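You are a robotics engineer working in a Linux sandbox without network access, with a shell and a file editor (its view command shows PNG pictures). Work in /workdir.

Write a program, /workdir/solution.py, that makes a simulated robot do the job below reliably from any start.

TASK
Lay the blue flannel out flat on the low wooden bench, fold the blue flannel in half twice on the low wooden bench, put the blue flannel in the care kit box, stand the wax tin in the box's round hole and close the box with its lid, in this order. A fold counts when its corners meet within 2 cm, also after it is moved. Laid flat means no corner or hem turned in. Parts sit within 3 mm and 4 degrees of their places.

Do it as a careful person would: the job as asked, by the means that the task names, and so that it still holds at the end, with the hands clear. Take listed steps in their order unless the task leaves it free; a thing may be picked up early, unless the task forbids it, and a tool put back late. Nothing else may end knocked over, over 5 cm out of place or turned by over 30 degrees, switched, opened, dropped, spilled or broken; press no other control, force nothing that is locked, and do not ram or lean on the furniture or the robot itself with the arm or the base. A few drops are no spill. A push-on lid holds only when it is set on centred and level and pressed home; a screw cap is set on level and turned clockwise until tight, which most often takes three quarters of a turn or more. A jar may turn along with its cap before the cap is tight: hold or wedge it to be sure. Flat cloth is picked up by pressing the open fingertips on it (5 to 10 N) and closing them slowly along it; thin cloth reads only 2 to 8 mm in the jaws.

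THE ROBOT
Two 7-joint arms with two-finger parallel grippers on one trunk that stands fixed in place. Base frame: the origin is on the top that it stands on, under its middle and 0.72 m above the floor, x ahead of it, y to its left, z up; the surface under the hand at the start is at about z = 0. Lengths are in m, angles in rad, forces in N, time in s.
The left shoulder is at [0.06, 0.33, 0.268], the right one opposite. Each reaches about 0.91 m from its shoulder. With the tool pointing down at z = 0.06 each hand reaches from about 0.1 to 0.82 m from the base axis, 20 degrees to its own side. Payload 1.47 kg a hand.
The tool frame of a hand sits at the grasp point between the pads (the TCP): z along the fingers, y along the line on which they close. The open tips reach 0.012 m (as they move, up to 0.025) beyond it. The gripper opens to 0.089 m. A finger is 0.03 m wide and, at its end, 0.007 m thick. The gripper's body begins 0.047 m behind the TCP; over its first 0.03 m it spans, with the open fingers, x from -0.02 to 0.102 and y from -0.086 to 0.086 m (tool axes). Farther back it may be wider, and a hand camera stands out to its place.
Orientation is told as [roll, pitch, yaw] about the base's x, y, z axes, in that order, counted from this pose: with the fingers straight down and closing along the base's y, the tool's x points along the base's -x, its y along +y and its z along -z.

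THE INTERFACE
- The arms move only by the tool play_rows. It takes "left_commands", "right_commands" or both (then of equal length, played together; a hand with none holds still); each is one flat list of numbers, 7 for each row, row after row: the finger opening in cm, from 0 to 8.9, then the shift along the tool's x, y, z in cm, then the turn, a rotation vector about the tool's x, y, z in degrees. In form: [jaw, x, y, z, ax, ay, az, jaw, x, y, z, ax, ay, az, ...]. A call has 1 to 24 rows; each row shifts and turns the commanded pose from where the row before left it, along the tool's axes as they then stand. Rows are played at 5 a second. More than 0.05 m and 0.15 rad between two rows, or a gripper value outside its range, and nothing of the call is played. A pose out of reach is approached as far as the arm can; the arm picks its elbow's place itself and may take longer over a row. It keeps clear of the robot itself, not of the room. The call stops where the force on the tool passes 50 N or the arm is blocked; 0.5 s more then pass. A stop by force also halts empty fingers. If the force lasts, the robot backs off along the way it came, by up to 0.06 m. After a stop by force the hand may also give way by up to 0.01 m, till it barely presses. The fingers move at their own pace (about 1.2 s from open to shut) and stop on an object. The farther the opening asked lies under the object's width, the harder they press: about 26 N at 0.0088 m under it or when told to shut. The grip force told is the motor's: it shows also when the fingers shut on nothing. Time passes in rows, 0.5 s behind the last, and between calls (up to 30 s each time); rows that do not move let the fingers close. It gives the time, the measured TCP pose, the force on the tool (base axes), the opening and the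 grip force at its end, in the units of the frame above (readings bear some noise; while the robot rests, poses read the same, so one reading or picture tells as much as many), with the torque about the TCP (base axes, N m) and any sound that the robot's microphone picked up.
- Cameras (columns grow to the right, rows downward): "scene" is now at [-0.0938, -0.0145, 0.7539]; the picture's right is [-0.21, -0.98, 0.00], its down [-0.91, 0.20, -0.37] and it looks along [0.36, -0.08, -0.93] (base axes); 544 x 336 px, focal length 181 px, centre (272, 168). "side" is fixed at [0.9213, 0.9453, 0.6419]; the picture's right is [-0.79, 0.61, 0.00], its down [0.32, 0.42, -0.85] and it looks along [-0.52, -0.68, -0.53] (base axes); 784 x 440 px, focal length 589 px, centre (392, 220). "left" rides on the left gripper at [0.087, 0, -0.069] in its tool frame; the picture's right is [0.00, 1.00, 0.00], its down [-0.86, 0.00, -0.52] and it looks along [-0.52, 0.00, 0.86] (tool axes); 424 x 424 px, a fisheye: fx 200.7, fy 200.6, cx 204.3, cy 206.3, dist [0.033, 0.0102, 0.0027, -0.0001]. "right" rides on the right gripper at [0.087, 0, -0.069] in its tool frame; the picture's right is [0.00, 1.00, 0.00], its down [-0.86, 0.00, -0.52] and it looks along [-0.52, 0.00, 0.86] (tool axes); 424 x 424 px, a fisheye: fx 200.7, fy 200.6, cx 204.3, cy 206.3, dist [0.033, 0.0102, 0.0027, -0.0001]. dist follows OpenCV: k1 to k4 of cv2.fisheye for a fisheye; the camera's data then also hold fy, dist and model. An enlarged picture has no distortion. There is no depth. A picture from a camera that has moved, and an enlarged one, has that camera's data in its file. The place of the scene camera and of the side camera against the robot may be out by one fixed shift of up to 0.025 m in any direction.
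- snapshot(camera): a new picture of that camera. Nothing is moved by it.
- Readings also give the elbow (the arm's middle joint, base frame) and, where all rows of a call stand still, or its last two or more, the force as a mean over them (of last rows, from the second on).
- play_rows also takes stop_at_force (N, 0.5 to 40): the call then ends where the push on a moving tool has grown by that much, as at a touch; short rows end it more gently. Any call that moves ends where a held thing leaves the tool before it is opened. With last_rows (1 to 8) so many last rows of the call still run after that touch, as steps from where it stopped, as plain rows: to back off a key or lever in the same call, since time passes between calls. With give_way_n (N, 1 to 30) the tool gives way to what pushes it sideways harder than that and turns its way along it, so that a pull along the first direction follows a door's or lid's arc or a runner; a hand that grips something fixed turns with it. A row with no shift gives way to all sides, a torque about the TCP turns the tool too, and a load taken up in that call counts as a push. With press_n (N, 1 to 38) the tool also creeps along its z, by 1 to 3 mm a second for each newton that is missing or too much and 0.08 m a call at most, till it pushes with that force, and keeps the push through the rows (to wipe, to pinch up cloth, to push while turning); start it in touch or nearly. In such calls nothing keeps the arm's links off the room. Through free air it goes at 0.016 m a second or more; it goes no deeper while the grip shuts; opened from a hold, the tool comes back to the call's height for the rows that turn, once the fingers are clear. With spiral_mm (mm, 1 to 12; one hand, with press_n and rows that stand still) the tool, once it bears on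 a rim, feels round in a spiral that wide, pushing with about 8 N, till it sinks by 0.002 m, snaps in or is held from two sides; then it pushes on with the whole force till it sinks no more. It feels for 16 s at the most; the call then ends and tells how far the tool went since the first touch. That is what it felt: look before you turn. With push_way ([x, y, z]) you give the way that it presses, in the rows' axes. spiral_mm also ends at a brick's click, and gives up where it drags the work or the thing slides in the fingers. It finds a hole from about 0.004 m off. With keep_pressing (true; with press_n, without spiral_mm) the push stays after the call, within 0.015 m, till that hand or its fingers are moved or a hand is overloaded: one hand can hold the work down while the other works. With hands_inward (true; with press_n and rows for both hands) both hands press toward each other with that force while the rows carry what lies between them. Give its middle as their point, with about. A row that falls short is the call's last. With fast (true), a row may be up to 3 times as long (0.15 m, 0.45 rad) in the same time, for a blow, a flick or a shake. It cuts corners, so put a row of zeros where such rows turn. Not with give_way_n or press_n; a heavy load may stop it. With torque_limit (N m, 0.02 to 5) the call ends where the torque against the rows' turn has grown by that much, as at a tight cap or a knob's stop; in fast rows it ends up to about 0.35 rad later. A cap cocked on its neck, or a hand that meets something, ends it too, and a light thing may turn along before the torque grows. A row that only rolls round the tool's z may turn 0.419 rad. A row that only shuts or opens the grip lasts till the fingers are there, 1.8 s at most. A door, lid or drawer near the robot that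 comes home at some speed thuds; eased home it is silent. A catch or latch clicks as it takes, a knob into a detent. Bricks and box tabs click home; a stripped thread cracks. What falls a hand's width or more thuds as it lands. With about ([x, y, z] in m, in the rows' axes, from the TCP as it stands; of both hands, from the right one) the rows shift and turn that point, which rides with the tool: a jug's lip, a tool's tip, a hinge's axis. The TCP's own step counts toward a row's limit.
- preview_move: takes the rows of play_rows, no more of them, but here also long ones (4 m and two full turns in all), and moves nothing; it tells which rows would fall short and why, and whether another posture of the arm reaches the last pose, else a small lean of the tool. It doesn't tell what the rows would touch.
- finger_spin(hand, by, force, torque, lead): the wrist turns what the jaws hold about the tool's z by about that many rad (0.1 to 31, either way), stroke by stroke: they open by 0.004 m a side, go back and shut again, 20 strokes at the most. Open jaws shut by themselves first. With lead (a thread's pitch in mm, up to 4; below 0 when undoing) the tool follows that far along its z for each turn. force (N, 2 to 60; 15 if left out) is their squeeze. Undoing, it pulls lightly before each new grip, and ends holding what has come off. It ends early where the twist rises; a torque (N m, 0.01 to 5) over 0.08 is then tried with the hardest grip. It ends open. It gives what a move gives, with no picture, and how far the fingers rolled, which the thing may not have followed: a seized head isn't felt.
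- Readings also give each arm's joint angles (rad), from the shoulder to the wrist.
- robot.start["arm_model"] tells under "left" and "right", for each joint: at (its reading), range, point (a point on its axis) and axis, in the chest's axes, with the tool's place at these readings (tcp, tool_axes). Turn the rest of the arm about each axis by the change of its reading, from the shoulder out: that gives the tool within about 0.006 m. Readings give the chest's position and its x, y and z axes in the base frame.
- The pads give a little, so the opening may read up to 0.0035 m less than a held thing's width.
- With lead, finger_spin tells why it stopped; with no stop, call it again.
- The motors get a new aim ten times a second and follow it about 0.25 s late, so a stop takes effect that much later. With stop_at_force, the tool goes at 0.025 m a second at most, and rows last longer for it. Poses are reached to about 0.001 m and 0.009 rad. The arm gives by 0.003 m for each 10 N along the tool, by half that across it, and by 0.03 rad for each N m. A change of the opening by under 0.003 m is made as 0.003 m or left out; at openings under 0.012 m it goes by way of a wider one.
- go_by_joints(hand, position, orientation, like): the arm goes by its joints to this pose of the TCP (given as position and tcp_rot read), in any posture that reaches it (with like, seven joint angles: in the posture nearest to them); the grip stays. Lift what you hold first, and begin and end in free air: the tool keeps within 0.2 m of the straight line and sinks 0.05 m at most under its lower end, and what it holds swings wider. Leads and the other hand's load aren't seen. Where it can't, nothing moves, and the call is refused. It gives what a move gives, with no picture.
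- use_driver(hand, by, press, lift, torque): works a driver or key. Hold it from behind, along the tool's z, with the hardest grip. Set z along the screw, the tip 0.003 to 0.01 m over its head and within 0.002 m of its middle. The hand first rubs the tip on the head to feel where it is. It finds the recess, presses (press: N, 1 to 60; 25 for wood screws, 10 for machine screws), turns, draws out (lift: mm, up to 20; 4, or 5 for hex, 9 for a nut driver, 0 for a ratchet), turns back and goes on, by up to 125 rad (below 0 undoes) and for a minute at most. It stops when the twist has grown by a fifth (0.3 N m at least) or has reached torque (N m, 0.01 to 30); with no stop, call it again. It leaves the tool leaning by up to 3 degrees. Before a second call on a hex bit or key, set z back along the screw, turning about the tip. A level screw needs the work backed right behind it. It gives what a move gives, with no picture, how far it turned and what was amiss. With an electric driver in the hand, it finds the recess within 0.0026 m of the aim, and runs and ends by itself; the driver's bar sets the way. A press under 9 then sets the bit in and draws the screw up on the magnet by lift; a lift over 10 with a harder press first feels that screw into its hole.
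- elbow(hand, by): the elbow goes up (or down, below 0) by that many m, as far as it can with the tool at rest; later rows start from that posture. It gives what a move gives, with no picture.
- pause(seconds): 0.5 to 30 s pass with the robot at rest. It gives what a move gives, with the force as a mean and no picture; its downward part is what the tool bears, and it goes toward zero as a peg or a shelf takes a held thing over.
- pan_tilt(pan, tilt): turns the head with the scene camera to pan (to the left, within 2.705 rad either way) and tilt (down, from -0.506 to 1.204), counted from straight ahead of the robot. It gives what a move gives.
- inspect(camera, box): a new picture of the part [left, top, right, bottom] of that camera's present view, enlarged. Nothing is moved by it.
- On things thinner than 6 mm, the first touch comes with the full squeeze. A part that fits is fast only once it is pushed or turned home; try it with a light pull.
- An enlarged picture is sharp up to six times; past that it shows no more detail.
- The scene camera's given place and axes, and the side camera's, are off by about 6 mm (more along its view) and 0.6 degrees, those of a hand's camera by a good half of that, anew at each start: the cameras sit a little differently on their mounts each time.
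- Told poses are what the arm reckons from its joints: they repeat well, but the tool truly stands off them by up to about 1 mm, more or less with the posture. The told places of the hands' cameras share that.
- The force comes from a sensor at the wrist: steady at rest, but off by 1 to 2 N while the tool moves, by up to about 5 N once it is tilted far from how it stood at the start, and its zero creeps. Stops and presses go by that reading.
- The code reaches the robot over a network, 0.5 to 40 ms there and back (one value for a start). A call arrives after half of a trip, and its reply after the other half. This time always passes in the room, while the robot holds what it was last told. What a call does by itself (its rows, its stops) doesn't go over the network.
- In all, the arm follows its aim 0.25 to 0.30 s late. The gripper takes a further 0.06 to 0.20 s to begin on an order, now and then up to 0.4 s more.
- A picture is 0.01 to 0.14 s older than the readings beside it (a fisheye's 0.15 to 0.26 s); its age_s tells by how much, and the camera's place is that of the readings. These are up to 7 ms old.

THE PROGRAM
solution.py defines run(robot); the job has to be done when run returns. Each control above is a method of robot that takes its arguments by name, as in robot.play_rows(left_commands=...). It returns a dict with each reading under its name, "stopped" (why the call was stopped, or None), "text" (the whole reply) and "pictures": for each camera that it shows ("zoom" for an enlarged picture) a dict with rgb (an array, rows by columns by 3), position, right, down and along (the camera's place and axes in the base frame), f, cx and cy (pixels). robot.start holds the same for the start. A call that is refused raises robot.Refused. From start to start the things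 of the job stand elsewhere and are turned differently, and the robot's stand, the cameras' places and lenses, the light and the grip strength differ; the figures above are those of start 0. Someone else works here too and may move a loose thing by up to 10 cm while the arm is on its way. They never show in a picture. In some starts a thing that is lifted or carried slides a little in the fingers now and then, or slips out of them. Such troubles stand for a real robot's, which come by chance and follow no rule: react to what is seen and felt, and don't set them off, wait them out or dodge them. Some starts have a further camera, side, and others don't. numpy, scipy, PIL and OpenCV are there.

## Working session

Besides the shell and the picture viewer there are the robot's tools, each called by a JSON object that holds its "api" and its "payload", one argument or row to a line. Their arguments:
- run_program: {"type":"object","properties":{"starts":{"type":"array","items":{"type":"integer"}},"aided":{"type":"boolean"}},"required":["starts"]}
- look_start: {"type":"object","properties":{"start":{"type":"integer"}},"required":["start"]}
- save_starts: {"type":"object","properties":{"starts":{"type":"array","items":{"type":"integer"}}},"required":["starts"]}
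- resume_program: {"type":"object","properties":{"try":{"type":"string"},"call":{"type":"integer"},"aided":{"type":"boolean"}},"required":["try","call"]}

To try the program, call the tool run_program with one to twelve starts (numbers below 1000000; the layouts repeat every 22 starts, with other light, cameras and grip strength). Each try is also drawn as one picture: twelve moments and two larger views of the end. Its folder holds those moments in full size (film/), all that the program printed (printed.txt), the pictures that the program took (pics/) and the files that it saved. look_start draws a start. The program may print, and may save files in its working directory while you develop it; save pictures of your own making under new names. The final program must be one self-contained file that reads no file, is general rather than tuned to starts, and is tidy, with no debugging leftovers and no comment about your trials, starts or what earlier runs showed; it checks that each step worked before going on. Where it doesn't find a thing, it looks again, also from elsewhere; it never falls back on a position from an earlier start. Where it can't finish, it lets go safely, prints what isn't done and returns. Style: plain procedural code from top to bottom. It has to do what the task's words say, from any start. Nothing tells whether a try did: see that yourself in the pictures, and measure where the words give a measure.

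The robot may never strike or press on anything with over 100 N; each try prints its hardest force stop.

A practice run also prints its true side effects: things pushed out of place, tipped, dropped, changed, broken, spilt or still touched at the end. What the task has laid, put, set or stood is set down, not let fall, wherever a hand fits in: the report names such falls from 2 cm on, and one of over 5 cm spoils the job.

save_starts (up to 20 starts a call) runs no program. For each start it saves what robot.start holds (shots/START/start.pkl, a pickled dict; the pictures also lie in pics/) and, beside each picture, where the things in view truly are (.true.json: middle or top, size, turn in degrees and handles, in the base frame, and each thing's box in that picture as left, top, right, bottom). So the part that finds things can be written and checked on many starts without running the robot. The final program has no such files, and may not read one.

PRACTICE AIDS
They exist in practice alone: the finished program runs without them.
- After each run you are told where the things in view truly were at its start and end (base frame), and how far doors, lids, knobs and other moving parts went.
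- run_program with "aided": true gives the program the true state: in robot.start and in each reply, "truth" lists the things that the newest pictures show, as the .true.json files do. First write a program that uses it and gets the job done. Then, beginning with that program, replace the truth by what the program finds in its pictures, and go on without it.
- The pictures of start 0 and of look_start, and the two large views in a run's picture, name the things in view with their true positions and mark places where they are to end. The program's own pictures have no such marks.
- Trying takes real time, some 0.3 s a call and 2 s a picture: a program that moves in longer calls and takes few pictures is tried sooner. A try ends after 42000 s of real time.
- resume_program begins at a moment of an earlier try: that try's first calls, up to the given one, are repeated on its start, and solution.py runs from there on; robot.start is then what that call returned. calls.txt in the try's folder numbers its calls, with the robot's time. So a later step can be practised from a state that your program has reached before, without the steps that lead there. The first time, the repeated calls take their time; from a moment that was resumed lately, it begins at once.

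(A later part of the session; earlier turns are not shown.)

View /tmp/a.png

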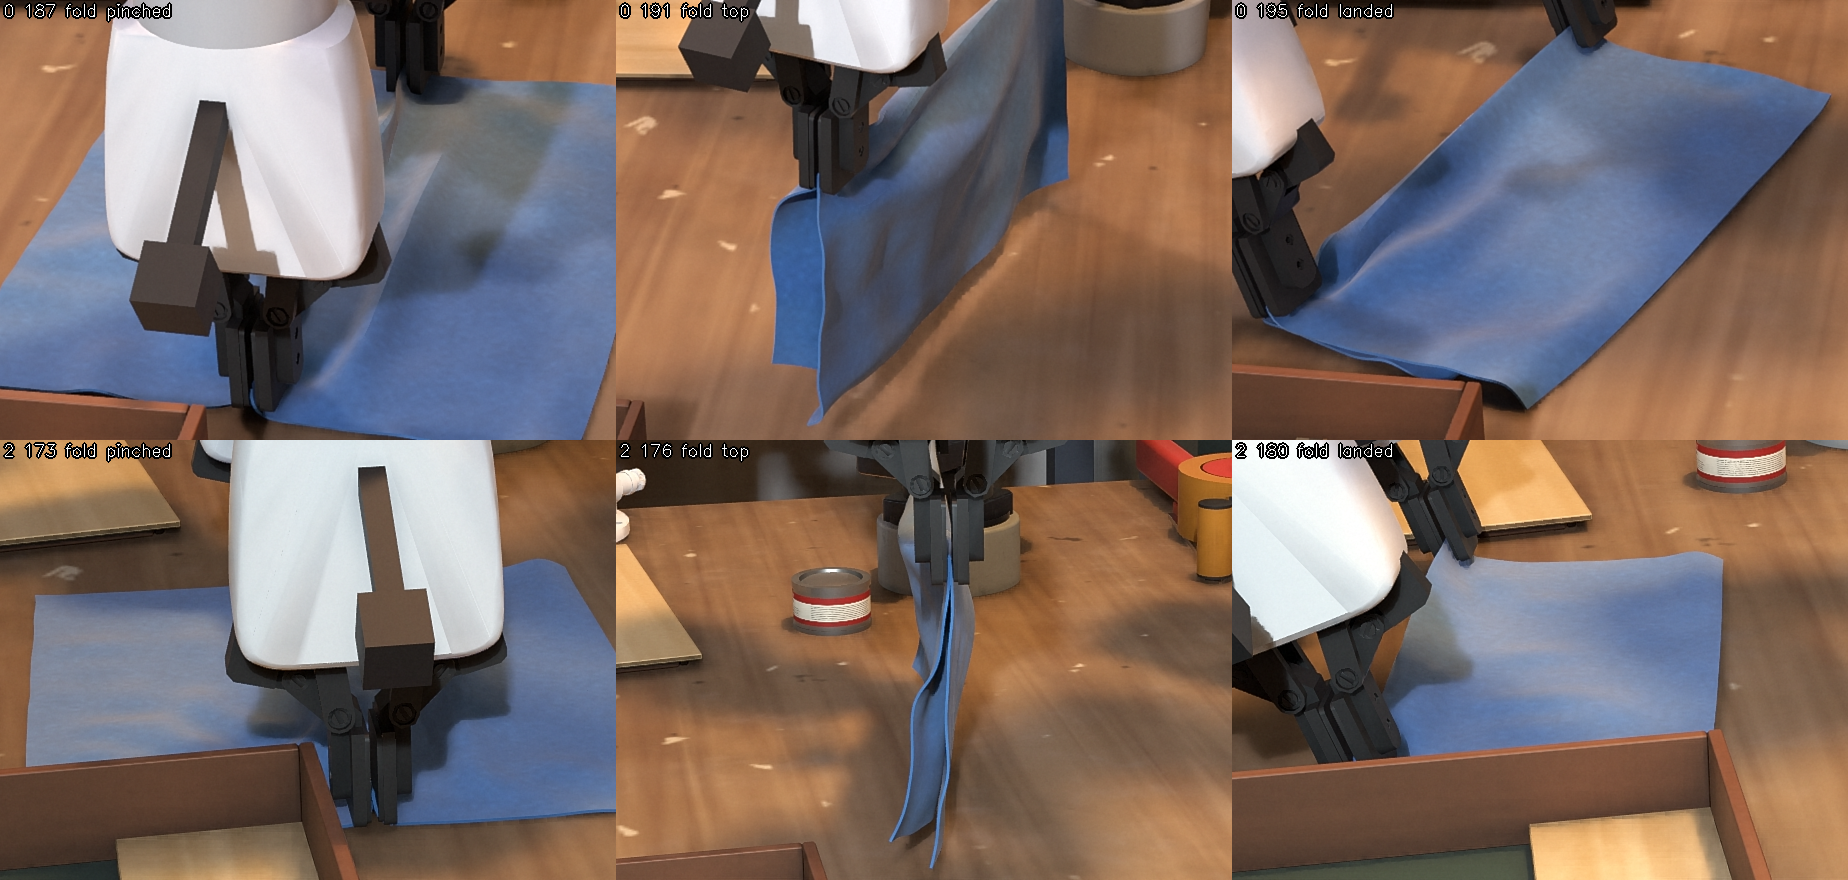

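```bash
cd /workdir && ls && wc -l src/*.py && cat src/clothact.py
```

```text
build.py
cfeat.py
cfit.py
corners028.pkl
cornerset.py
cpair.py
cs.py
curl.py
cview.py
dev.py
ed.py
flatf.py
folderr.py
foldf.py
geo.py
gripv.py
heapv.py
inhand.py
lab.sh
lay.py
lidh.py
m.py
mkresume.py
mock.py
ov.py
pairf.py
phase.py
pics
raw.py
runs
second.py
seq.py
shear.py
shots
solution.py
src
src_027
src_028
src_029
src_032
st.sh
start0
strokez.py
t_fold.py
tinf.py
tipf.py
tipg.py
tools_ov.py
tops.py
v
zoomg.py
    90 src/base.py
   514 src/clothact.py
   189 src/clothvis.py
    98 src/devlog.py
    45 src/e1.py
    30 src/e2.py
   108 src/e3.py
    20 src/e4.py
   155 src/e5.py
    92 src/e6.py
    24 src/e7.py
   130 src/find.py
    25 src/head.py
    28 src/l1.py
    44 src/l2.py
    34 src/l3.py
    86 src/l4.py
    73 src/l5.py
   310 src/motion.py
   144 src/plan.py
   213 src/rigid.py
   163 src/rigidact.py
    10 src/state.py
   125 src/vis.py
  2750 total

# ---------------------------------------------------------------- gripping the flannel

def come_down(grips):
    """From above onto the flannel, ready to stop at anything hard."""
    must(move({hand: changed(grip, z=0.05) for hand, grip in grips.items()}, jaw_step=0.02))
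    if move(grips, step=0.01, stop_at_force=12):
        must(move(grips, step=0.005, stop_at_force=12))


def squeeze(tracks, press):
    """Presses the open fingertips on the cloth and shuts them along it."""
    if play({hand: track[:1] * 2 + track for hand, track in tracks.items()}, press_n=press):
        play({hand: [changed(measured(hand), jaw=min(p[6], width(hand))) for p in track] for hand, track in tracks.items()}, press_n=press)
    for _ in range(2):
        if min(ROBOT[hand + "_grasp_force"] for hand in tracks) < 15:
            call("pause", seconds=0.6)
    note_bite(tracks)


def pinch(hand, grip):
    come_down({hand: grip})
    squeeze({hand: list(np.linspace(grip, changed(grip, jaw=0), 5))}, 7)


def with_opening(p, jaw):
    """The pose with another opening and the fingertips as high as before: wide open, the fingers reach less far."""
    return np.r_[p[:3] + tool_axes(p)[:, 2] * np.interp(jaw, (0.04, 0.06, 0.075, OPEN), (0, 0.004, 0.008, 0.013)), p[3:6], jaw]


def levelled(grips):
    """Presses the open fingertips on the cloth; returns the grips rolled so that both fingers of each hand bear alike."""
    free = {hand: np.array(ROBOT[hand + "_torque"]) for hand in grips}
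    for _ in range(2):
        play({hand: [with_opening(grip, grip[6])] * 4 for hand, grip in grips.items()}, press_n=7)
        twist = {hand: (ROBOT[hand + "_torque"] - free[hand])[:2] @ heading(grip[3]) for hand, grip in grips.items()}
        log("twist", twist)
        grips = {hand: tipped(grip, -left_of(heading(grip[3])), 0.04 * twist[hand]) for hand, grip in grips.items()}
    return grips


def gather(grips, level=True):
    """Pushes the flannel up into a ridge between the fingertips."""
    come_down({hand: with_opening(grip, grip[6]) for hand, grip in grips.items()})
    rows = round(max(grip[6] for grip in grips.values()) / 0.01)
    squeeze({hand: [with_opening(grip, jaw) for jaw in (*np.linspace(grip[6], 0.013, rows), 0)] for hand, grip in (levelled(grips) if level else grips).items()}, 7)


def scoop(hand, grip, inward):
    """One finger holds the layers down while the other pushes their edge up against it."""
    jaws = list(np.arange(grip[6], 0.0125, -0.005)) + [0.0, 0.0]
    shut = [0.0] + [grip[6] - max(jaw, 0.007) for jaw in jaws[:-1]]
    come_down({hand: grip})
    squeeze({hand: [changed(grip, xy=grip[:2] + inward * by / 2, jaw=jaw) for jaw, by in zip(jaws, shut)]}, 8)


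def let_go(hands, opening=0.04, press=3):
    """Opens the fingers while they press, which flattens what they held, and draws the hands up."""
    jaws = [0, 0, 0, *np.linspace(0.0133, opening, round(opening / 0.013))]
    play({hand: [with_opening(measured(hand), jaw) for jaw in jaws] for hand in hands}, press_n=press)
    must(move({hand: [changed(measured(hand), z=0.035), leaned(hand, changed(measured(hand), z=0.1, toward=(0, 0)))] for hand in hands}, step=[0.015, 0.04]))


def free_hands():
    """Sets down whatever the hands hold, opens them and raises them, away from the other arm's shoulder."""
    for hand in sorted(HANDS, key=lambda hand: np.linalg.norm(measured(hand)[:2] - SHOULDER[other(hand)])):
        if holds(hand) and not holds(other(hand)):
            move({hand: changed(measured(hand), z=0.007)}, step=0.02, stop_at_force=5)
        if JAW[hand] == 0:
            move({hand: changed(measured(hand), jaw=width(hand) + 0.025)}, rest=2)
        p = measured(hand)
        out = p[:2] - SHOULDER[other(hand)]
        if p[2] < 0.09 or np.linalg.norm(out) < 0.22:
            clear = changed(p, xy=p[:2] + unit(out) * max(0.26 - np.linalg.norm(out), 0), z=max(p[2], 0.12), toward=(0, 0))
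            move({hand: leaned(hand, clear)}, step=0.02, stop_at_force=20)


# ---------------------------------------------------------------- laying the flannel flat
# A corner has its point, its two hems, and a side: which of them leads to the corner that the other hand takes.

def carried(p, pivot, to, turn):
    """A pose after the flannel has been turned about the pivot and brought with it to another place."""
    return np.r_[to + spun(p[:2] - pivot, turn), p[2], p[3] + turn, spun(p[4:6], turn), p[6]]


def carried_corner(corner, to):
    """A gripped corner as it lies when the hand has gone on to another pose."""
    grip, turn = corner["grip"], to[3] - corner["grip"][3]
    return dict(corner, grip=to, point=to[:2] + spun(corner["point"] - grip[:2], turn), hems=spun(corner["hems"], turn))


def with_grip(corner, misses):
    """The corner with a grip across a hem, the outer finger just off the cloth and the inner one clear of folds. After a
    miss it is the other hem, after more the bite is wider."""
    side, wider = corner["side"], 0.01 * min(misses // 2, 2)
    side ^= int(corner["runs"][1 - side] < min(40, corner["runs"][side])) ^ misses % 2
    hem = corner["hems"][side]
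    return dict(corner, grip=pose(corner["point"] + 0.013 * hem + (V["inset"] + wider / 2) * left_of(hem) * (1 - 2 * side), 0.007, angle_of(hem), 0.04 + wider))


def dragged(hand, corner, anchor):
    """The hand's pose when it has dragged a gripped corner away from the anchor."""
    end = drag_end(hand, anchor, corner["grip"][:2])
    return pose(end, 0.02, corner["grip"][3] + wrap(angle_of(anchor - end) - angle_of(corner["hems"].sum(0))), 0)


def spread_plan(corners, first, held):
    """The paths of both hands till the flannel lies at the work place, or None. The first hand brings its corner to held
    before the other takes its own."""
    trailing = 1 - 2 * corners["right"]["side"]
    centre, along = work_place(trailing)
    back = trailing * left_of(along)
    line = centre - back * (SIDE / 2 - 0.012)
    taken = {**corners, first: carried_corner(corners[first], held)}
    across = unit(taken["left"]["grip"][:2] - taken["right"]["grip"][:2])
    paths = {}
    for hand, sign in zip(HANDS, (1, -1)):
        grip, hem = taken[hand]["grip"], taken[hand]["hems"][taken[hand]["side"]]
        yaw = grip[3] + wrap(angle_of(-sign * across) - angle_of(hem)) + wrap(angle_of(along) - angle_of(across))
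        taking = [corners[hand]["grip"], held, held] if hand == first else [changed(grip, z=ABSENT), changed(grip, z=0.1), grip]
        paths[hand] = taking + [changed(grip, xy=grip[:2] - 0.008 * sign * across, z=0.12, jaw=0),
                                pose(line + 0.36 * back + 0.115 * sign * along, 0.275, yaw, 0), pose(line + 0.135 * sign * along, 0.01, yaw, 0)]
    paths = best_turns(paths)
    return paths and {"paths": paths, "centre": centre, "along": along, "back": back, "line": line}


def take_corner(hand, grip):
    """Tells whether the fingers got a sound bite."""
    travel({hand: changed(grip, z=0.1)})
    pinch(hand, grip)
    if 0.0018 < width(hand) < 0.0078:
        return True
    let_go([hand], grip[6])
    return False


def first_corner(view, misses):
    """Chooses two neighbouring corners. Returns the hand that takes the surer one, the corners, the plan, and whether the
    second has to be looked for again once the first has been pulled."""
    found, outline = corners_around("left", view["outline"])
    lid_gaps = point_gaps(outline, footprint("lid"))
    under_lid = lid_gaps.min() < 0.012
    for doubt, a, b in neighbours(found, outline)[:8]:
        for corners in sorted(({"left": a, "right": b}, {"left": b, "right": a}), key=lambda c: -pair_room(c["left"]["point"], c["right"]["point"])):
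            corners = {hand: with_grip(corner, misses) for hand, corner in corners.items()}
            room = {hand: min(finger_room(corner["grip"]) - 0.002, reach_room(hand, corner["point"], 0.04) + 0.02) for hand, corner in corners.items()}
            first = min(HANDS, key=lambda hand: corners[hand]["doubt"] + 100 * (room[hand] < 0) + 3.5 * (hand == "right")
                        + 8 * (under_lid and np.linalg.norm(corners[hand]["point"] - outline[lid_gaps.argmin()]) < 0.12))
            if room[first] < 0 or corners[first]["doubt"] > 4.5:
                continue
            grip, away = corners[first]["grip"], corners[first]["grip"][:2] - corners[other(first)]["grip"][:2]
            if not under_lid and room[other(first)] > 0 and doubt < 6.5 and pair_room(corners["left"]["point"], corners["right"]["point"]) > -0.06:
                for pull in np.maximum(np.array([0.14, 0.18, 0.21, 0.24]) - np.linalg.norm(away), 0):
                    held = changed(grip, xy=grip[:2] + unit(away) * pull, z=0.012, jaw=0)
                    plan = finger_room(held) > 0 and spread_plan(corners, first, held)
                    if plan:
                        note_pair(corners, first, held)
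                        return first, corners, plan, pull > 0.045
            tail = lid_gaps.argmin() if under_lid else np.linalg.norm(outline - grip[:2], axis=1).argmax()
            held = dragged(first, corners[first], outline[tail])
            moved = carried_corner(corners[first], held)
            hem = unit(moved["hems"].sum(0) + moved["hems"][moved["side"]])
            corners[other(first)] = with_grip({"point": moved["point"] + 0.28 * hem, "hems": np.array([-hem, -hem]), "runs": (0, 0), "side": 1 - moved["side"]}, 0)
            plan = spread_plan(corners, first, held)
            log("pair", doubt, first, corners, held, bool(plan))
            if plan:
                note_pair(corners, first, held)
                return first, corners, plan, True
    raise Trouble("no corner can be taken")


def second_corner(first, corner, near, misses):
    """Looks with the free hand for the neighbour of the corner that the first hand holds."""
    hand, choices = other(first), []
    for found, side in product(corners_around(hand, rectangle(near, 0, (0.21, 0.21)))[0], (0, 1)):
        chord = corner["point"] - found["point"]
        misfit = max(np.linalg.norm(chord) - 0.305, 0) * 200 + max(0.23 - np.linalg.norm(chord), 0) * 20 + 2.5 * (1 - found["hems"][side] @ unit(chord))
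        choices.append((found["doubt"] + misfit + 10 * min(np.linalg.norm(found["point"] - near), 0.1) + (side == corner["side"]), dict(found, side=side)))
    for (doubt, found), more in product(sorted(choices, key=lambda choice: choice[0]), (0, 1)):
        if doubt < 8 and np.linalg.norm(corner["point"] - found["point"]) > 0.12:
            corners = {first: dict(corner, side=1 - found["side"]), hand: with_grip(found, misses + more)}
            plan = finger_room(corners[hand]["grip"]) > 0.002 and reach_room(hand, found["point"], 0.04) > -0.02 and spread_plan(corners, first, corner["grip"])
            log("second", doubt, corners[hand], bool(plan))
            if plan:
                note_pair(corners, first, corner["grip"])
                return corners, plan
    raise Trouble("no second corner can be taken")


def trail(hand, end):
    """Lays what hangs from one hand out in a line, from above the anchor to the end."""
    must(move({hand: [leaned(hand, changed(end, xy=hanging_anchor(hand), z=0.3)), end]}, step=0.035))
    AT["flannel"] = (hanging_anchor(hand) + end[:2]) / 2


def hanging_anchor(hand):
    return work_place(-1)[0] + np.array([0.04, -0.17] if hand == "left" else [0.0, 0.19])


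def pull_taut(plan):
    """Moves the raised hands apart till the hem between them pulls; returns half their distance."""
    tops, along = {hand: path[4] for hand, path in plan["paths"].items()}, plan["along"]
    middle, pulls = (tops["left"][:2] + tops["right"][:2]) / 2, []
    for half in (0.11, 0.119, 0.125, 0.129, 0.132, 0.135, 0.1375, 0.14, 0.1425):
        must(move({hand: leaned(hand, changed(tops[hand], xy=middle + sign * along * half)) for hand, sign in zip(HANDS, (1, -1))}))
        pulls.append((np.array(ROBOT["right_wrist_force"]) - ROBOT["left_wrist_force"])[:2] @ along / 2)
        if pulls[-1] > min(pulls[0], 0.3) + 0.6:
            break
    log("span", 2 * half, np.round(pulls, 2))
    STAT.append("span%.0f" % (2000 * half))
    return half - 0.002 * (pulls[-1] > 2)


def lay_out(plan):
    """Lifts the flannel by the two corners held and lays it down, its lower hem grazing the bench so that it trails."""
    paths, along, back = plan["paths"], plan["along"], plan["back"]
    must(move({hand: path[3] for hand, path in paths.items()}, step=0.025))
    if not all(map(holds, HANDS)):
        raise Trouble("a corner slipped out of the fingers")
    half = pull_taut(plan)
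    spy("taut", np.r_[plan["line"] + 0.3 * back, 0.15], 0.32)
    must(move({hand: [leaned(hand, changed(paths[hand][5], xy=plan["line"] + back * behind + sign * along * half, z=z))
                      for behind, z in ((0.22, 0.237), (0.03, 0.022), (0, 0.007))] for hand, sign in zip(HANDS, (1, -1))}, step=0.03))
    let_go(HANDS)
    AT["flannel"] = plan["centre"]


def spread(view, misses):
    """Takes the flannel by two neighbouring corners and lays it out. Where one slips, the other is kept."""
    first, corners, plan, look_again = first_corner(view, misses)
    path = plan["paths"][first]
    corner, near, misses = dict(corners[first], grip=path[0]), corners[other(first)]["point"], 0
    if not take_corner(first, path[0]):
        return False
    must(move({first: [changed(p, z=0.012 + 0.018 * look_again, jaw=0) for p in path[:2]] + [path[1]]}, step=0.025))
    for _ in range(4):
        if look_again:
            corners, plan = second_corner(first, carried_corner(corner, measured(first)), near, misses)
        hand, look_again, corner = other(first), True, dict(corner, side=corners[first]["side"])
        corners = {first: corner, hand: dict(corners[hand], grip=plan["paths"][hand][2])}
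        near = corners[hand]["point"]
        if not take_corner(hand, corners[hand]["grip"]):
            misses += 1
            continue
        try:
            lay_out(plan)
            return True
        except Trouble:
            STAT.append("slip")
            if holds("left") == holds("right"):
                raise
        first = "left" if holds("left") else "right"
        corner = corners[first]
        move({other(first): leaned(other(first), changed(measured(other(first)), z=max(measured(other(first))[2], 0.12), jaw=0.04))})
        travel({})
        end = dragged(first, carried_corner(corner, measured(first)), hanging_anchor(first))
        end[3] = within_turn(first, end[:2], end[3])
        trail(first, end)
        near = end[:2] + 0.26 * unit(hanging_anchor(first) - end[:2])
    raise Trouble("the flannel would not spread")


def shake_out(view):
    """Lifts the flannel by its top layer, so that its folds fall open, and lays it down in a line. It is taken near its
    outline, or in the middle if it is drawn out already."""
    spots = view["points"][cv2.distanceTransform(view["mask"], cv2.DIST_L2, 3) > 18][::7, :2]
    gaps = np.array([point_gaps(spots, thing) for thing in things()])
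    gaps[0] = np.abs(gaps[0] + WALL / 2)
    room = np.minimum(gaps.min(0) - 0.035, 0.75 - np.linalg.norm(spots - SHOULDER["left"], axis=1))
    outward = np.sign(0.18 - cv2.minEnclosingCircle(view["outline"].astype(np.float32))[1])
    spot = spots[(outward * np.linalg.norm(spots - view["centre"], axis=1) + 10 * np.minimum(room, 0)).argmax()]
    grip = best_turn("left", leaned("left", pose(spot, 0.01, angle_of(spot - view["centre"]), 0.036)))
    travel({"left": changed(grip, z=0.1)})
    pinch("left", grip)
    if not holds("left"):
        raise Trouble("the fingers caught nothing")
    must(move({"left": leaned("left", changed(grip, z=0.2, jaw=0))}, step=0.03))
    anchor = hanging_anchor("left")
    end = drag_end("left", anchor, anchor)
    yaw = within_turn("left", end, grip[3])
    must(move({"left": leaned("left", pose((anchor + end) / 2, 0.41, yaw, 0))}, rest=4))
    trail("left", pose(end, 0.008, yaw, 0))
    let_go(["left"])


def smooth(view, done):
    """Strokes the two corners of a hem outward under the shut fingertips: of the shortest hem, and the next time of the
    opposite one. done holds the ways that the stroked hems faced."""
    corners = corners_of(view)
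    lengths, outward = side_lengths(corners), [-left_of(unit(side)) for side in np.roll(corners, -1, 0) - corners]
    for k in np.argsort(outward @ done[-1] if len(done) % 2 else lengths):
        ends, paths = max(corners[[[k, (k + 1) % 4], [(k + 1) % 4, k]]], key=lambda ends: pair_room(*ends)), {}
        for hand, (end, far) in zip(HANDS, (ends, ends[::-1])):
            diagonal = unit(end - corners.mean(0))
            out = unit(diagonal + V["hemward"] * unit(end - far))
            stops = [leaned(hand, pose(end - V["start"] * diagonal + by * out, 0.007, angle_of(out) + np.pi / 2, 0))
                     for by in np.arange(0, V["start"] + 0.012 + 0.6 * (SIDE - lengths[k]), 0.002)]
            free = np.cumprod([finger_room(p) > 0.002 and reach_room(hand, p[:2], 0.06) > 0 for p in stops]).sum()
            paths[hand] = [stops[0], stops[free - 1]] if free else None
        paths = all(paths.values()) and best_turns(paths)
        if paths:
            STAT.append("hem%.0f " % (1000 * lengths[k]) + "/".join("%s%s:%.0f" % (h[0], corner_name(e), 1000 * np.linalg.norm(paths[h][1, :2] - paths[h][0, :2])) for h, e in zip(HANDS, ends)))
            done.append(outward[k])
            travel({hand: leaned(hand, changed(path[0], z=0.08)) for hand, path in paths.items()})
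            come_down({hand: path[0] for hand, path in paths.items()})
            play({hand: [path[0]] * 3 + list(np.linspace(path[0], path[1], 7)) for hand, path in paths.items()}, press_n=4)
            return must(move({hand: [changed(measured(hand), z=0.04), leaned(hand, changed(measured(hand), z=0.1, jaw=0.04))] for hand in HANDS}))
    raise Trouble("no hem can be stroked")


# ---------------------------------------------------------------- folding the flannel

def tipped(p, way, angle):
    """The pose with the wrist tipped along way about the fingertips."""
    return pose_of(p[:3], Rot.from_rotvec(np.r_[left_of(way) * angle, 0]).as_matrix() @ tool_axes(p), p[3], p[6])


def leave_crease(hands, way, ahead, rise, opening):
    """Opens the fingers backward and draws the hands away forward, so that the crease lies down."""
    paths = {}
    for hand in hands:
        p = changed(measured(hand), jaw=0.016)
        closing = tool_axes(p)[:, 1]
        p[:3] -= 0.004 * closing * np.sign(closing[:2] @ way)
        away = changed(p, xy=p[:2] + ahead * way, z=p[2] + rise, jaw=opening)
        paths[hand] = [p, away, leaned(hand, changed(away, z=0.1, toward=(0, 0)))]
    must(move({hand: path[0] for hand, path in paths.items()}, rest=2))
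    must(move({hand: path[1:] for hand, path in paths.items()}, step=[0.008, 0.03]))


def fold(grips, take, thick, tip, outlook, creases):
    """Takes the flannel on the line of the fold, lifts it till both halves hang, and lays them down together with the
    hands tipped forward. creases: the ways that the creases face which the flannel has already."""
    opening = grips["left"][6]
    hang = (SIDE - opening) / 2
    landing = ((hang + 0.08, hang + 0.029, 0), (hang - 0.01, hang - 0.015, 0.3 * tip), (0.025, 0.019 + thick, tip), (0, 0.008 + thick, tip))
    middle, way, turn = landing_place(grips, landing, outlook)
    pivot, crease, paths = (grips["left"][:2] + grips["right"][:2]) / 2, middle + CREASE * way, {}
    share = next((share for share in (1, 0.8, 0.6, 0.4, 0.2) if all(
        within_reach(hand, tipped(carried(grip, pivot, crease + 0.035 * way, turn), way, share * landing[-1][2])) for hand, grip in grips.items())), 0)
    STAT.append("way%.0f turn%.0f tip%.2f" % (np.degrees(angle_of(way)), np.degrees(turn), share * landing[-1][2]))
    for hand, grip in grips.items():
        down = [tipped(changed(carried(grip, pivot, crease - behind * way, turn), z=z, jaw=0), way, share * tip) for behind, z, tip in landing]
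        top = changed(grip, z=down[0][2], jaw=0)
        path = np.array([top, carried(top, pivot, (pivot + crease - landing[0][0] * way) / 2, turn / 2)] + down)
        paths[hand] = np.vstack([grip, path])
    paths = best_turns(paths)
    if paths is None:
        raise Trouble("the hands have no room to fold")
    log("fold paths", paths, way_gap(paths["left"], paths["right"]))
    travel({hand: changed(path[0], z=0.1) for hand, path in paths.items()})
    take({hand: path[0] for hand, path in paths.items()})
    spy("fold pinched", np.r_[pivot, 0.02], 0.17)
    AT["flannel"], AT["creases"] = middle, [spun(known, turn) for known in creases] + [way]
    must(move({hand: path[1:4] for hand, path in paths.items()}, step=0.025, rest=2))
    note_bite(paths)
    spy("fold top", np.mean([path[3][:3] for path in paths.values()], 0) - [0, 0, 0.08], 0.2)
    must(move({hand: path[4:] for hand, path in paths.items()}, step=0.02))
    spy("fold landed", np.r_[middle, 0.01], 0.18)
    leave_crease(HANDS, way, opening / 2 + 0.013, 0.006, 0.036)


def take_single(grips):
    gather(grips)
    note_gather(grips)
    if not all(0.0015 < width(hand) < 0.008 for hand in HANDS):
        let_go(HANDS, grips["left"][6], 7)
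        raise Trouble("the fingers got a poor bite")


GATHERS = ((0.032, 0.04, 0, 1, 0.25), (0.04, 0.04, 0, 1, 0.25), (0.05, 0.05, 0, 1, 0.25), (0.036, 0.05, 1, 1, 0.25), (0.045, 0.045, 1, 0, 0.25), (0.05, 0.07, 1, 1, 0.25), (0.04, 0.04, 0, 1, 0.12))


def gather_double(grips, hem_hand, n):
    hem, crease, seq, level, lean = GATHERS[n]
    STAT.append("\n   g%d" % n)
    grips = {hand: changed(grip, jaw=hem if hand == hem_hand else crease, toward=unit(toward_of(grip)) * lean) for hand, grip in grips.items()}
    for hands in ([other(hem_hand)], [hem_hand]) if seq else (HANDS,):
        gather({hand: grips[hand] for hand in hands}, level)
    note_gather(grips, hem_hand)
    return max(hem, crease)


def take_double(grips, hem_hand):
    """Gathers both layers; a bite that is too thin holds only one, and one that is too thick is wedged and won't hold."""
    for n in V["order"]:
        opening = gather_double(grips, hem_hand, n)
        if 0.0034 < width(hem_hand) < 0.0068 and width(other(hem_hand)) > 0.003:
            return
        let_go(HANDS, opening, 7)
    raise Trouble("the fingers got a poor bite")


def fold_first(view):
    corners = corners_of(view)
    mids = (corners + np.roll(corners, -1, 0)) / 2
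    k = max(range(4), key=lambda k: pair_room(mids[k], mids[k - 2]))
    along = unit(mids[k] - mids[k - 2])
    grips = {hand: pose(mid - sign * 0.012 * along, 0.007, angle_of(along), 0.045) for hand, mid, sign in zip(HANDS, (mids[k], mids[k - 2]), (1, -1))}
    fold(grips, take_single, 0.0015, 0.35, before_second, [])


def edge_toward(view, out, shift=0):
    """The middle of the side of the folded flannel that faces about this way, on its very edge, and the side's normal."""
    corners = corners_of(view)
    sides = np.roll(corners, -1, 0) - corners
    k = cross(out, sides / side_lengths(corners)[:, None]).argmax()
    mid, out = corners[k] + sides[k] / 2 + shift, -left_of(unit(sides[k]))
    d = view["outline"] - mid
    near = (np.abs(cross(out, d)) < 0.02) & (np.abs(d @ out) < 0.04)
    return mid + out * np.median(d[near] @ out), out


def fold_second(view):
    crease, hem = (edge_toward(view, sign * AT["creases"][0])[0] for sign in (1, -1))
    middle, across = (crease + hem) / 2, unit(hem - crease)
    hem_hand = "left" if second_room(middle, across) > second_room(middle, -across) else "right"
    ends = {hem_hand: hem, other(hem_hand): crease}
    STAT.append("hem %s" % hem_hand[0])
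    if V["lab"]:
        return lab_gathers(view, hem_hand, across)
    fold(side_by_side(ends, unit(ends["left"] - ends["right"])), lambda grips: take_double(grips, hem_hand), 0.0034, 0.55, before_box, AT["creases"][:1])


def lab_gathers(view, hem_hand, across):
    for u in (0.045, -0.045, 0.09, -0.09, 0):
        if ROBOT["clock"] > V["limit"] + 30:
            V["limit"] = -999
            return
        crease, hem = (edge_toward(view, sign * AT["creases"][0], u * left_of(across))[0] for sign in (1, -1))
        ends = {hem_hand: hem, other(hem_hand): crease}
        paths = best_turns({hand: [changed(grip, z=0.1), grip] for hand, grip in side_by_side(ends, unit(ends["left"] - ends["right"])).items()})
        if paths and all(finger_room(path[1]) > 0.015 and within_reach(hand, path[0]) for hand, path in paths.items()):
            if all(np.abs(path[0] - measured(hand))[:4].max() < 0.3 for hand, path in paths.items()):
                must(move({hand: path[0] for hand, path in paths.items()}))
            else:
                travel({hand: path[0] for hand, path in paths.items()})
            V["n"] += 1
            opening = gather_double({hand: path[1] for hand, path in paths.items()}, hem_hand, V["n"] % len(GATHERS))
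            STAT.append("u%.0f" % (1000 * u))
            let_go(HANDS, opening, 7)


def into_box(view):
    """Takes the folded flannel by its last crease and draws it low over the box's near wall onto the felt."""
    crease, out = edge_toward(view, AT["creases"][1])
    aside = -np.sign(left_of(out) @ AT["creases"][0]) * 0.015
    point, (felt, forward) = crease + aside * left_of(out), way_into_box()
    grip = pose(point - (V["inside"] - 0.01) / 2 * out, 0.01, angle_of(out) + np.pi / 2, V["inside"] + 0.01, 0.07 * out)
    held = changed(grip, xy=point - 0.02 * out, z=0.04, jaw=0, toward=(0, 0))
    yaw = grip[3] + wrap(angle_of(forward) - angle_of(out))
    over = [leaned("left", pose(felt + aside * left_of(forward) + ahead * forward, z, yaw, 0))
            for ahead, z in ((-0.17, 0.035), (-0.135, 0.07), (-0.07, 0.07), (0.01, 0.05), (0.055, 0.016))]
    path = best_turn("left", [grip, held] + over)
    travel({"left": changed(path[0], z=0.1)})
    scoop("left", path[0], -out)
    must(move({"left": path[1]}, step=0.015, rest=2))
    note_bite(["left"])
    spy("scoop lifted", np.r_[point - 0.04 * out, 0.02], 0.12)
    if not holds("left"):
        raise Trouble("the fingers caught nothing")
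    AT["flannel"], AT["creases"] = felt, [spun(way, yaw - grip[3]) for way in AT["creases"]]
    must(move({"left": path[2:]}, step=0.02))
    note_bite(["left"])
    spy("box landed", np.r_[felt, 0.03], 0.16)
    leave_crease(["left"], forward, 0.02, 0.025, 0.026)


def lies_in_box(view):
    return inside(rectangle(way_into_box()[0], AT["box"][2], (0.2, 0.2)), view["outline"]) > -0.003


def pack_flannel():
    """Looks at the flannel and does the next thing that it needs, till it lies in the box, folded twice."""
    folds, expected, failures, spreads, misses, stroked, upset = -1, -1, 0, 0, 0, [], False
    while ROBOT["clock"] < V["limit"] + 60 * (expected == 2):
        try:
            if upset:
                free_hands()
                find_things(sweep(0))
            view, upset = see_flannel((0.39, 0.39, 0.33, 0.26)[expected + 1]), False
            shown = folds_shown(view, len(stroked) > 2)
            cloth_stat(shown, view)
            if V["lab"] and folds == 1:
                shown = 1
            if shown is None or shown > expected or (shown == 0 and len(stroked) < 2) or (shown == folds and failures > 3):
                shown = -1
            failures *= shown == folds
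            folds, expected = shown, shown + 1
            if folds == 0:
                spreads = 0
                fold_first(view)
            elif folds == 1:
                stroked = []
                fold_second(view)
            elif folds == 2:
                expected = 2
                locate("box")
                if lies_in_box(view):
                    return
                into_box(view)
            elif view["area"] > 0.8 * SIDE**2 and squarely(view) and len(stroked) < 4 and failures < 2:
                smooth(view, stroked)
            elif spreads > (1 if view["area"] < 0.62 * SIDE**2 else 4) or misses > 4 or point_gaps(view["outline"], footprint("box")).min() < -0.02:
                spreads, misses, stroked = 0, 0, []
                STAT.append("shake")
                shake_out(view)
            else:
                spreads, stroked = spreads + 1, []
                spreads, misses, failures = (spreads, 0, 0) if spread(view, misses) else (spreads - 1, misses + 1, 0)
        except Trouble as trouble:
            note_trouble(trouble)
            failures, upset = failures + 1, True
    raise Trouble("the flannel would not lie as it should")
```

```bash
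cd /workdir && cat src/e7.py src/l5.py && cat build.py
```

```text
ORDER = XORDER

def run(robot):
    ROBOT.update(robot.start, robot=robot)
    k = int(np.argmin(np.linalg.norm(np.array(ORDER) - robot.start["left_position"], axis=1)))
    V.update({"inset": 0.013, "inside": 0.032, "limit": 310, "go on": 0, "tries": 4, "hemward": (0.5, 1)[k // 2 % 2], "start": (0.016, 0.024)[k // 4 % 2],
              "lab": k % 2, "n": k * 3, "order": ((1, 3, 0, 4), (3, 1, 4, 0), (0, 3, 1, 5))[k // 2 % 3]})
    V.update(XVAR)
    log(k, V); print("k", k)
    failed = False
    for part in (survey, pack_flannel, lambda: persist(place_tin, "tin"), lambda: failed or persist(place_lid, "lid")):
        try:
            part()
        except Trouble as e:
            note_trouble(e); free_hands(); failed = True; V["tries"] = 2
            if part is pack_flannel and not V.get("go on"): break
        except Exception:
            log(traceback.format_exc()); STAT.append(traceback.format_exc()[-150:])
            free_hands(); break
        STAT.append("@%.0f\n" % ROBOT["clock"])
    travel({})
    log("STAT", *STAT)
    print("real", round(time.time() - T0))

def fold_necked(view):
    crease, hem = (edge_toward(view, sign * AT["creases"][0], V["u"] * left_of(AT["creases"][0]))[0] for sign in (1, -1))
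    middle, across = (crease + hem) / 2, unit(hem - crease)
    hem_hand = "left" if second_room(middle, across) > second_room(middle, -across) else "right"
    ends = {hem_hand: hem, other(hem_hand): crease}
    grips = side_by_side(ends, unit(ends["left"] - ends["right"]))
    lean = V["lean"]
    grips[other(hem_hand)][6] = V["crease"]
    flat = changed(grips[hem_hand], xy=hem + (0.015 - V["over"]) * across, z=0.008, jaw=V["open"], toward=V["lean0"] * across)
    grips[hem_hand] = changed(flat, xy=hem + (0.015 * np.cos(lean) - V["depth"]) * across, z=0.0025 + 0.015 * np.sin(lean), toward=lean * across)
    thick, tip, hang = 0.0034, V["tip"], (SIDE - V["open"]) / 2
    landing = ((hang + 0.08, hang + 0.029, 0), (hang - 0.01, hang - 0.015, 0.3 * tip), (0.025, 0.019 + thick, tip), (0, 0.008 + thick, tip))
    middle, way, turn = landing_place(grips, landing, before_box)
    pivot, crease, paths = (grips["left"][:2] + grips["right"][:2]) / 2, middle + (CREASE - (V["open"] - 0.045) / 2) * way, {}
    for hand, grip in grips.items():
        higher = (0.015 * np.sin(lean) - 0.0037) * (hand == hem_hand)
        down = [tipped(changed(carried(grip, pivot, crease - behind * way, turn), z=z + higher, jaw=0), way, t) for behind, z, t in landing]
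        top = changed(grip, z=down[0][2], jaw=0)
        paths[hand] = np.array([flat if hand == hem_hand else grip, grip, top, carried(top, pivot, (pivot + crease - landing[0][0] * way) / 2, turn / 2)] + down)
    paths = best_turns(paths)
    if paths is None:
        raise Trouble("the hands have no room to fold")
    log("fold paths", paths, way_gap(paths["left"], paths["right"]))
    STAT.append("way%.0f turn%.0f" % (np.degrees(angle_of(way)), np.degrees(turn)))
    travel({hand: changed(path[0], z=0.1) for hand, path in paths.items()})
    grips = {hand: path[0] for hand, path in paths.items()}
    come_down({hand: with_opening(grip, grip[6]) for hand, grip in grips.items()})
    level = levelled(grips)
    rows = round(V["open"] / 0.01)
    squeeze({hand: [with_opening(grip, jaw) for jaw in (*np.linspace(grip[6], 0.013, rows), 0)] for hand, grip in level.items()}, 7)
    note_gather(grips, hem_hand)
    if width(hem_hand) > 0.0075:
        spy("fold ridge", np.r_[hem, 0.02], 0.1)
        neck = changed(paths[hem_hand][1], jaw=V["gap"])
        must(move({hem_hand: [changed(measured(hem_hand), z=0.005), changed(measured(hem_hand), z=0.006, jaw=V["gap"]), neck]}, turn=0.1))
        must(move({hem_hand: changed(neck, jaw=0)}, rest=2))
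        for _ in range(2):
            if ROBOT[hem_hand + "_grasp_force"] < 15:
                call("pause", seconds=0.6)
        note_bite(HANDS)
        note_gather(grips, hem_hand)
    else:
        paths[hem_hand] = np.array([changed(tipped(p, -spun(across, t), lean), z=p[2] - (0.015 * np.sin(lean) - 0.001)) for p, t in zip(paths[hem_hand], (0, 0, 0, turn / 2, turn, turn, turn, turn))])
        log(paths[hem_hand])
    spy("fold pinched", np.r_[hem, 0.02], 0.1)
    AT["flannel"], AT["creases"] = middle, [spun(AT["creases"][0], turn), way]
    must(move({hand: path[2:5] for hand, path in paths.items()}, step=0.025, rest=2))
    note_bite(paths)
    TAG[0] = "gathered"; picture(hem_hand, (110, 150, 310, 350))
    spy("fold top", np.mean([path[4][:3] for path in paths.values()], 0) - [0, 0, 0.06], 0.18)
    must(move({hand: path[5:] for hand, path in paths.items()}, step=0.02))
    spy("fold landed", np.r_[middle, 0.01], 0.15)
    leave_crease(HANDS, way, V["open"] / 2 + 0.013, 0.006, 0.036)
    spy("fold left", np.r_[middle, 0.01], 0.15)


def run(robot):
    restore(robot)
    V.update({"open": 0.07, "crease": 0.065, "gap": 0.018, "over": 0.012, "depth": 0.008, "lean": 0.35, "lean0": 0.0, "tip": 0.55, "u": 0, "box": 0, "inside": 0.032})
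    V.update(XVAR)
    try:
        view = see_flannel(0.33)
        fold_necked(view)
        if type(robot).__name__ == "Mock": robot.cloth = rectangle(AT["flannel"], angle_of(AT["creases"][0]), (0.148, 0.148))
        view = see_flannel(0.26); cloth_stat(folds_shown(view), view)
        if V["box"]:
            into_box(view)
            view = see_flannel(0.26); cloth_stat(folds_shown(view), view)
    except Trouble as e:
        note_trouble(e); free_hands()
    log("STAT", *STAT)
    print(*STAT, "real", round(time.time() - T0))
import sys,pickle,ast
main=sys.argv[1]; starts=[int(a) for a in sys.argv[2:]]
import os
parts=['head','devlog','vis','clothvis','motion','rigid','plan','find','clothact','rigidact']+(['state'] if main[0]=='l' else [])+[main]
s='\n'.join(open(f'/workdir/src/{p}.py').read() for p in parts)
s=s.replace('XORDER',str([pickle.load(open(f'/workdir/shots/{i}/start.pkl','rb'))['left_position'] for i in starts]))
s=s.replace('XVAR',os.environ.get('VAR','{}'))
ast.parse(s); open('/workdir/solution.py','w').write(s)
```

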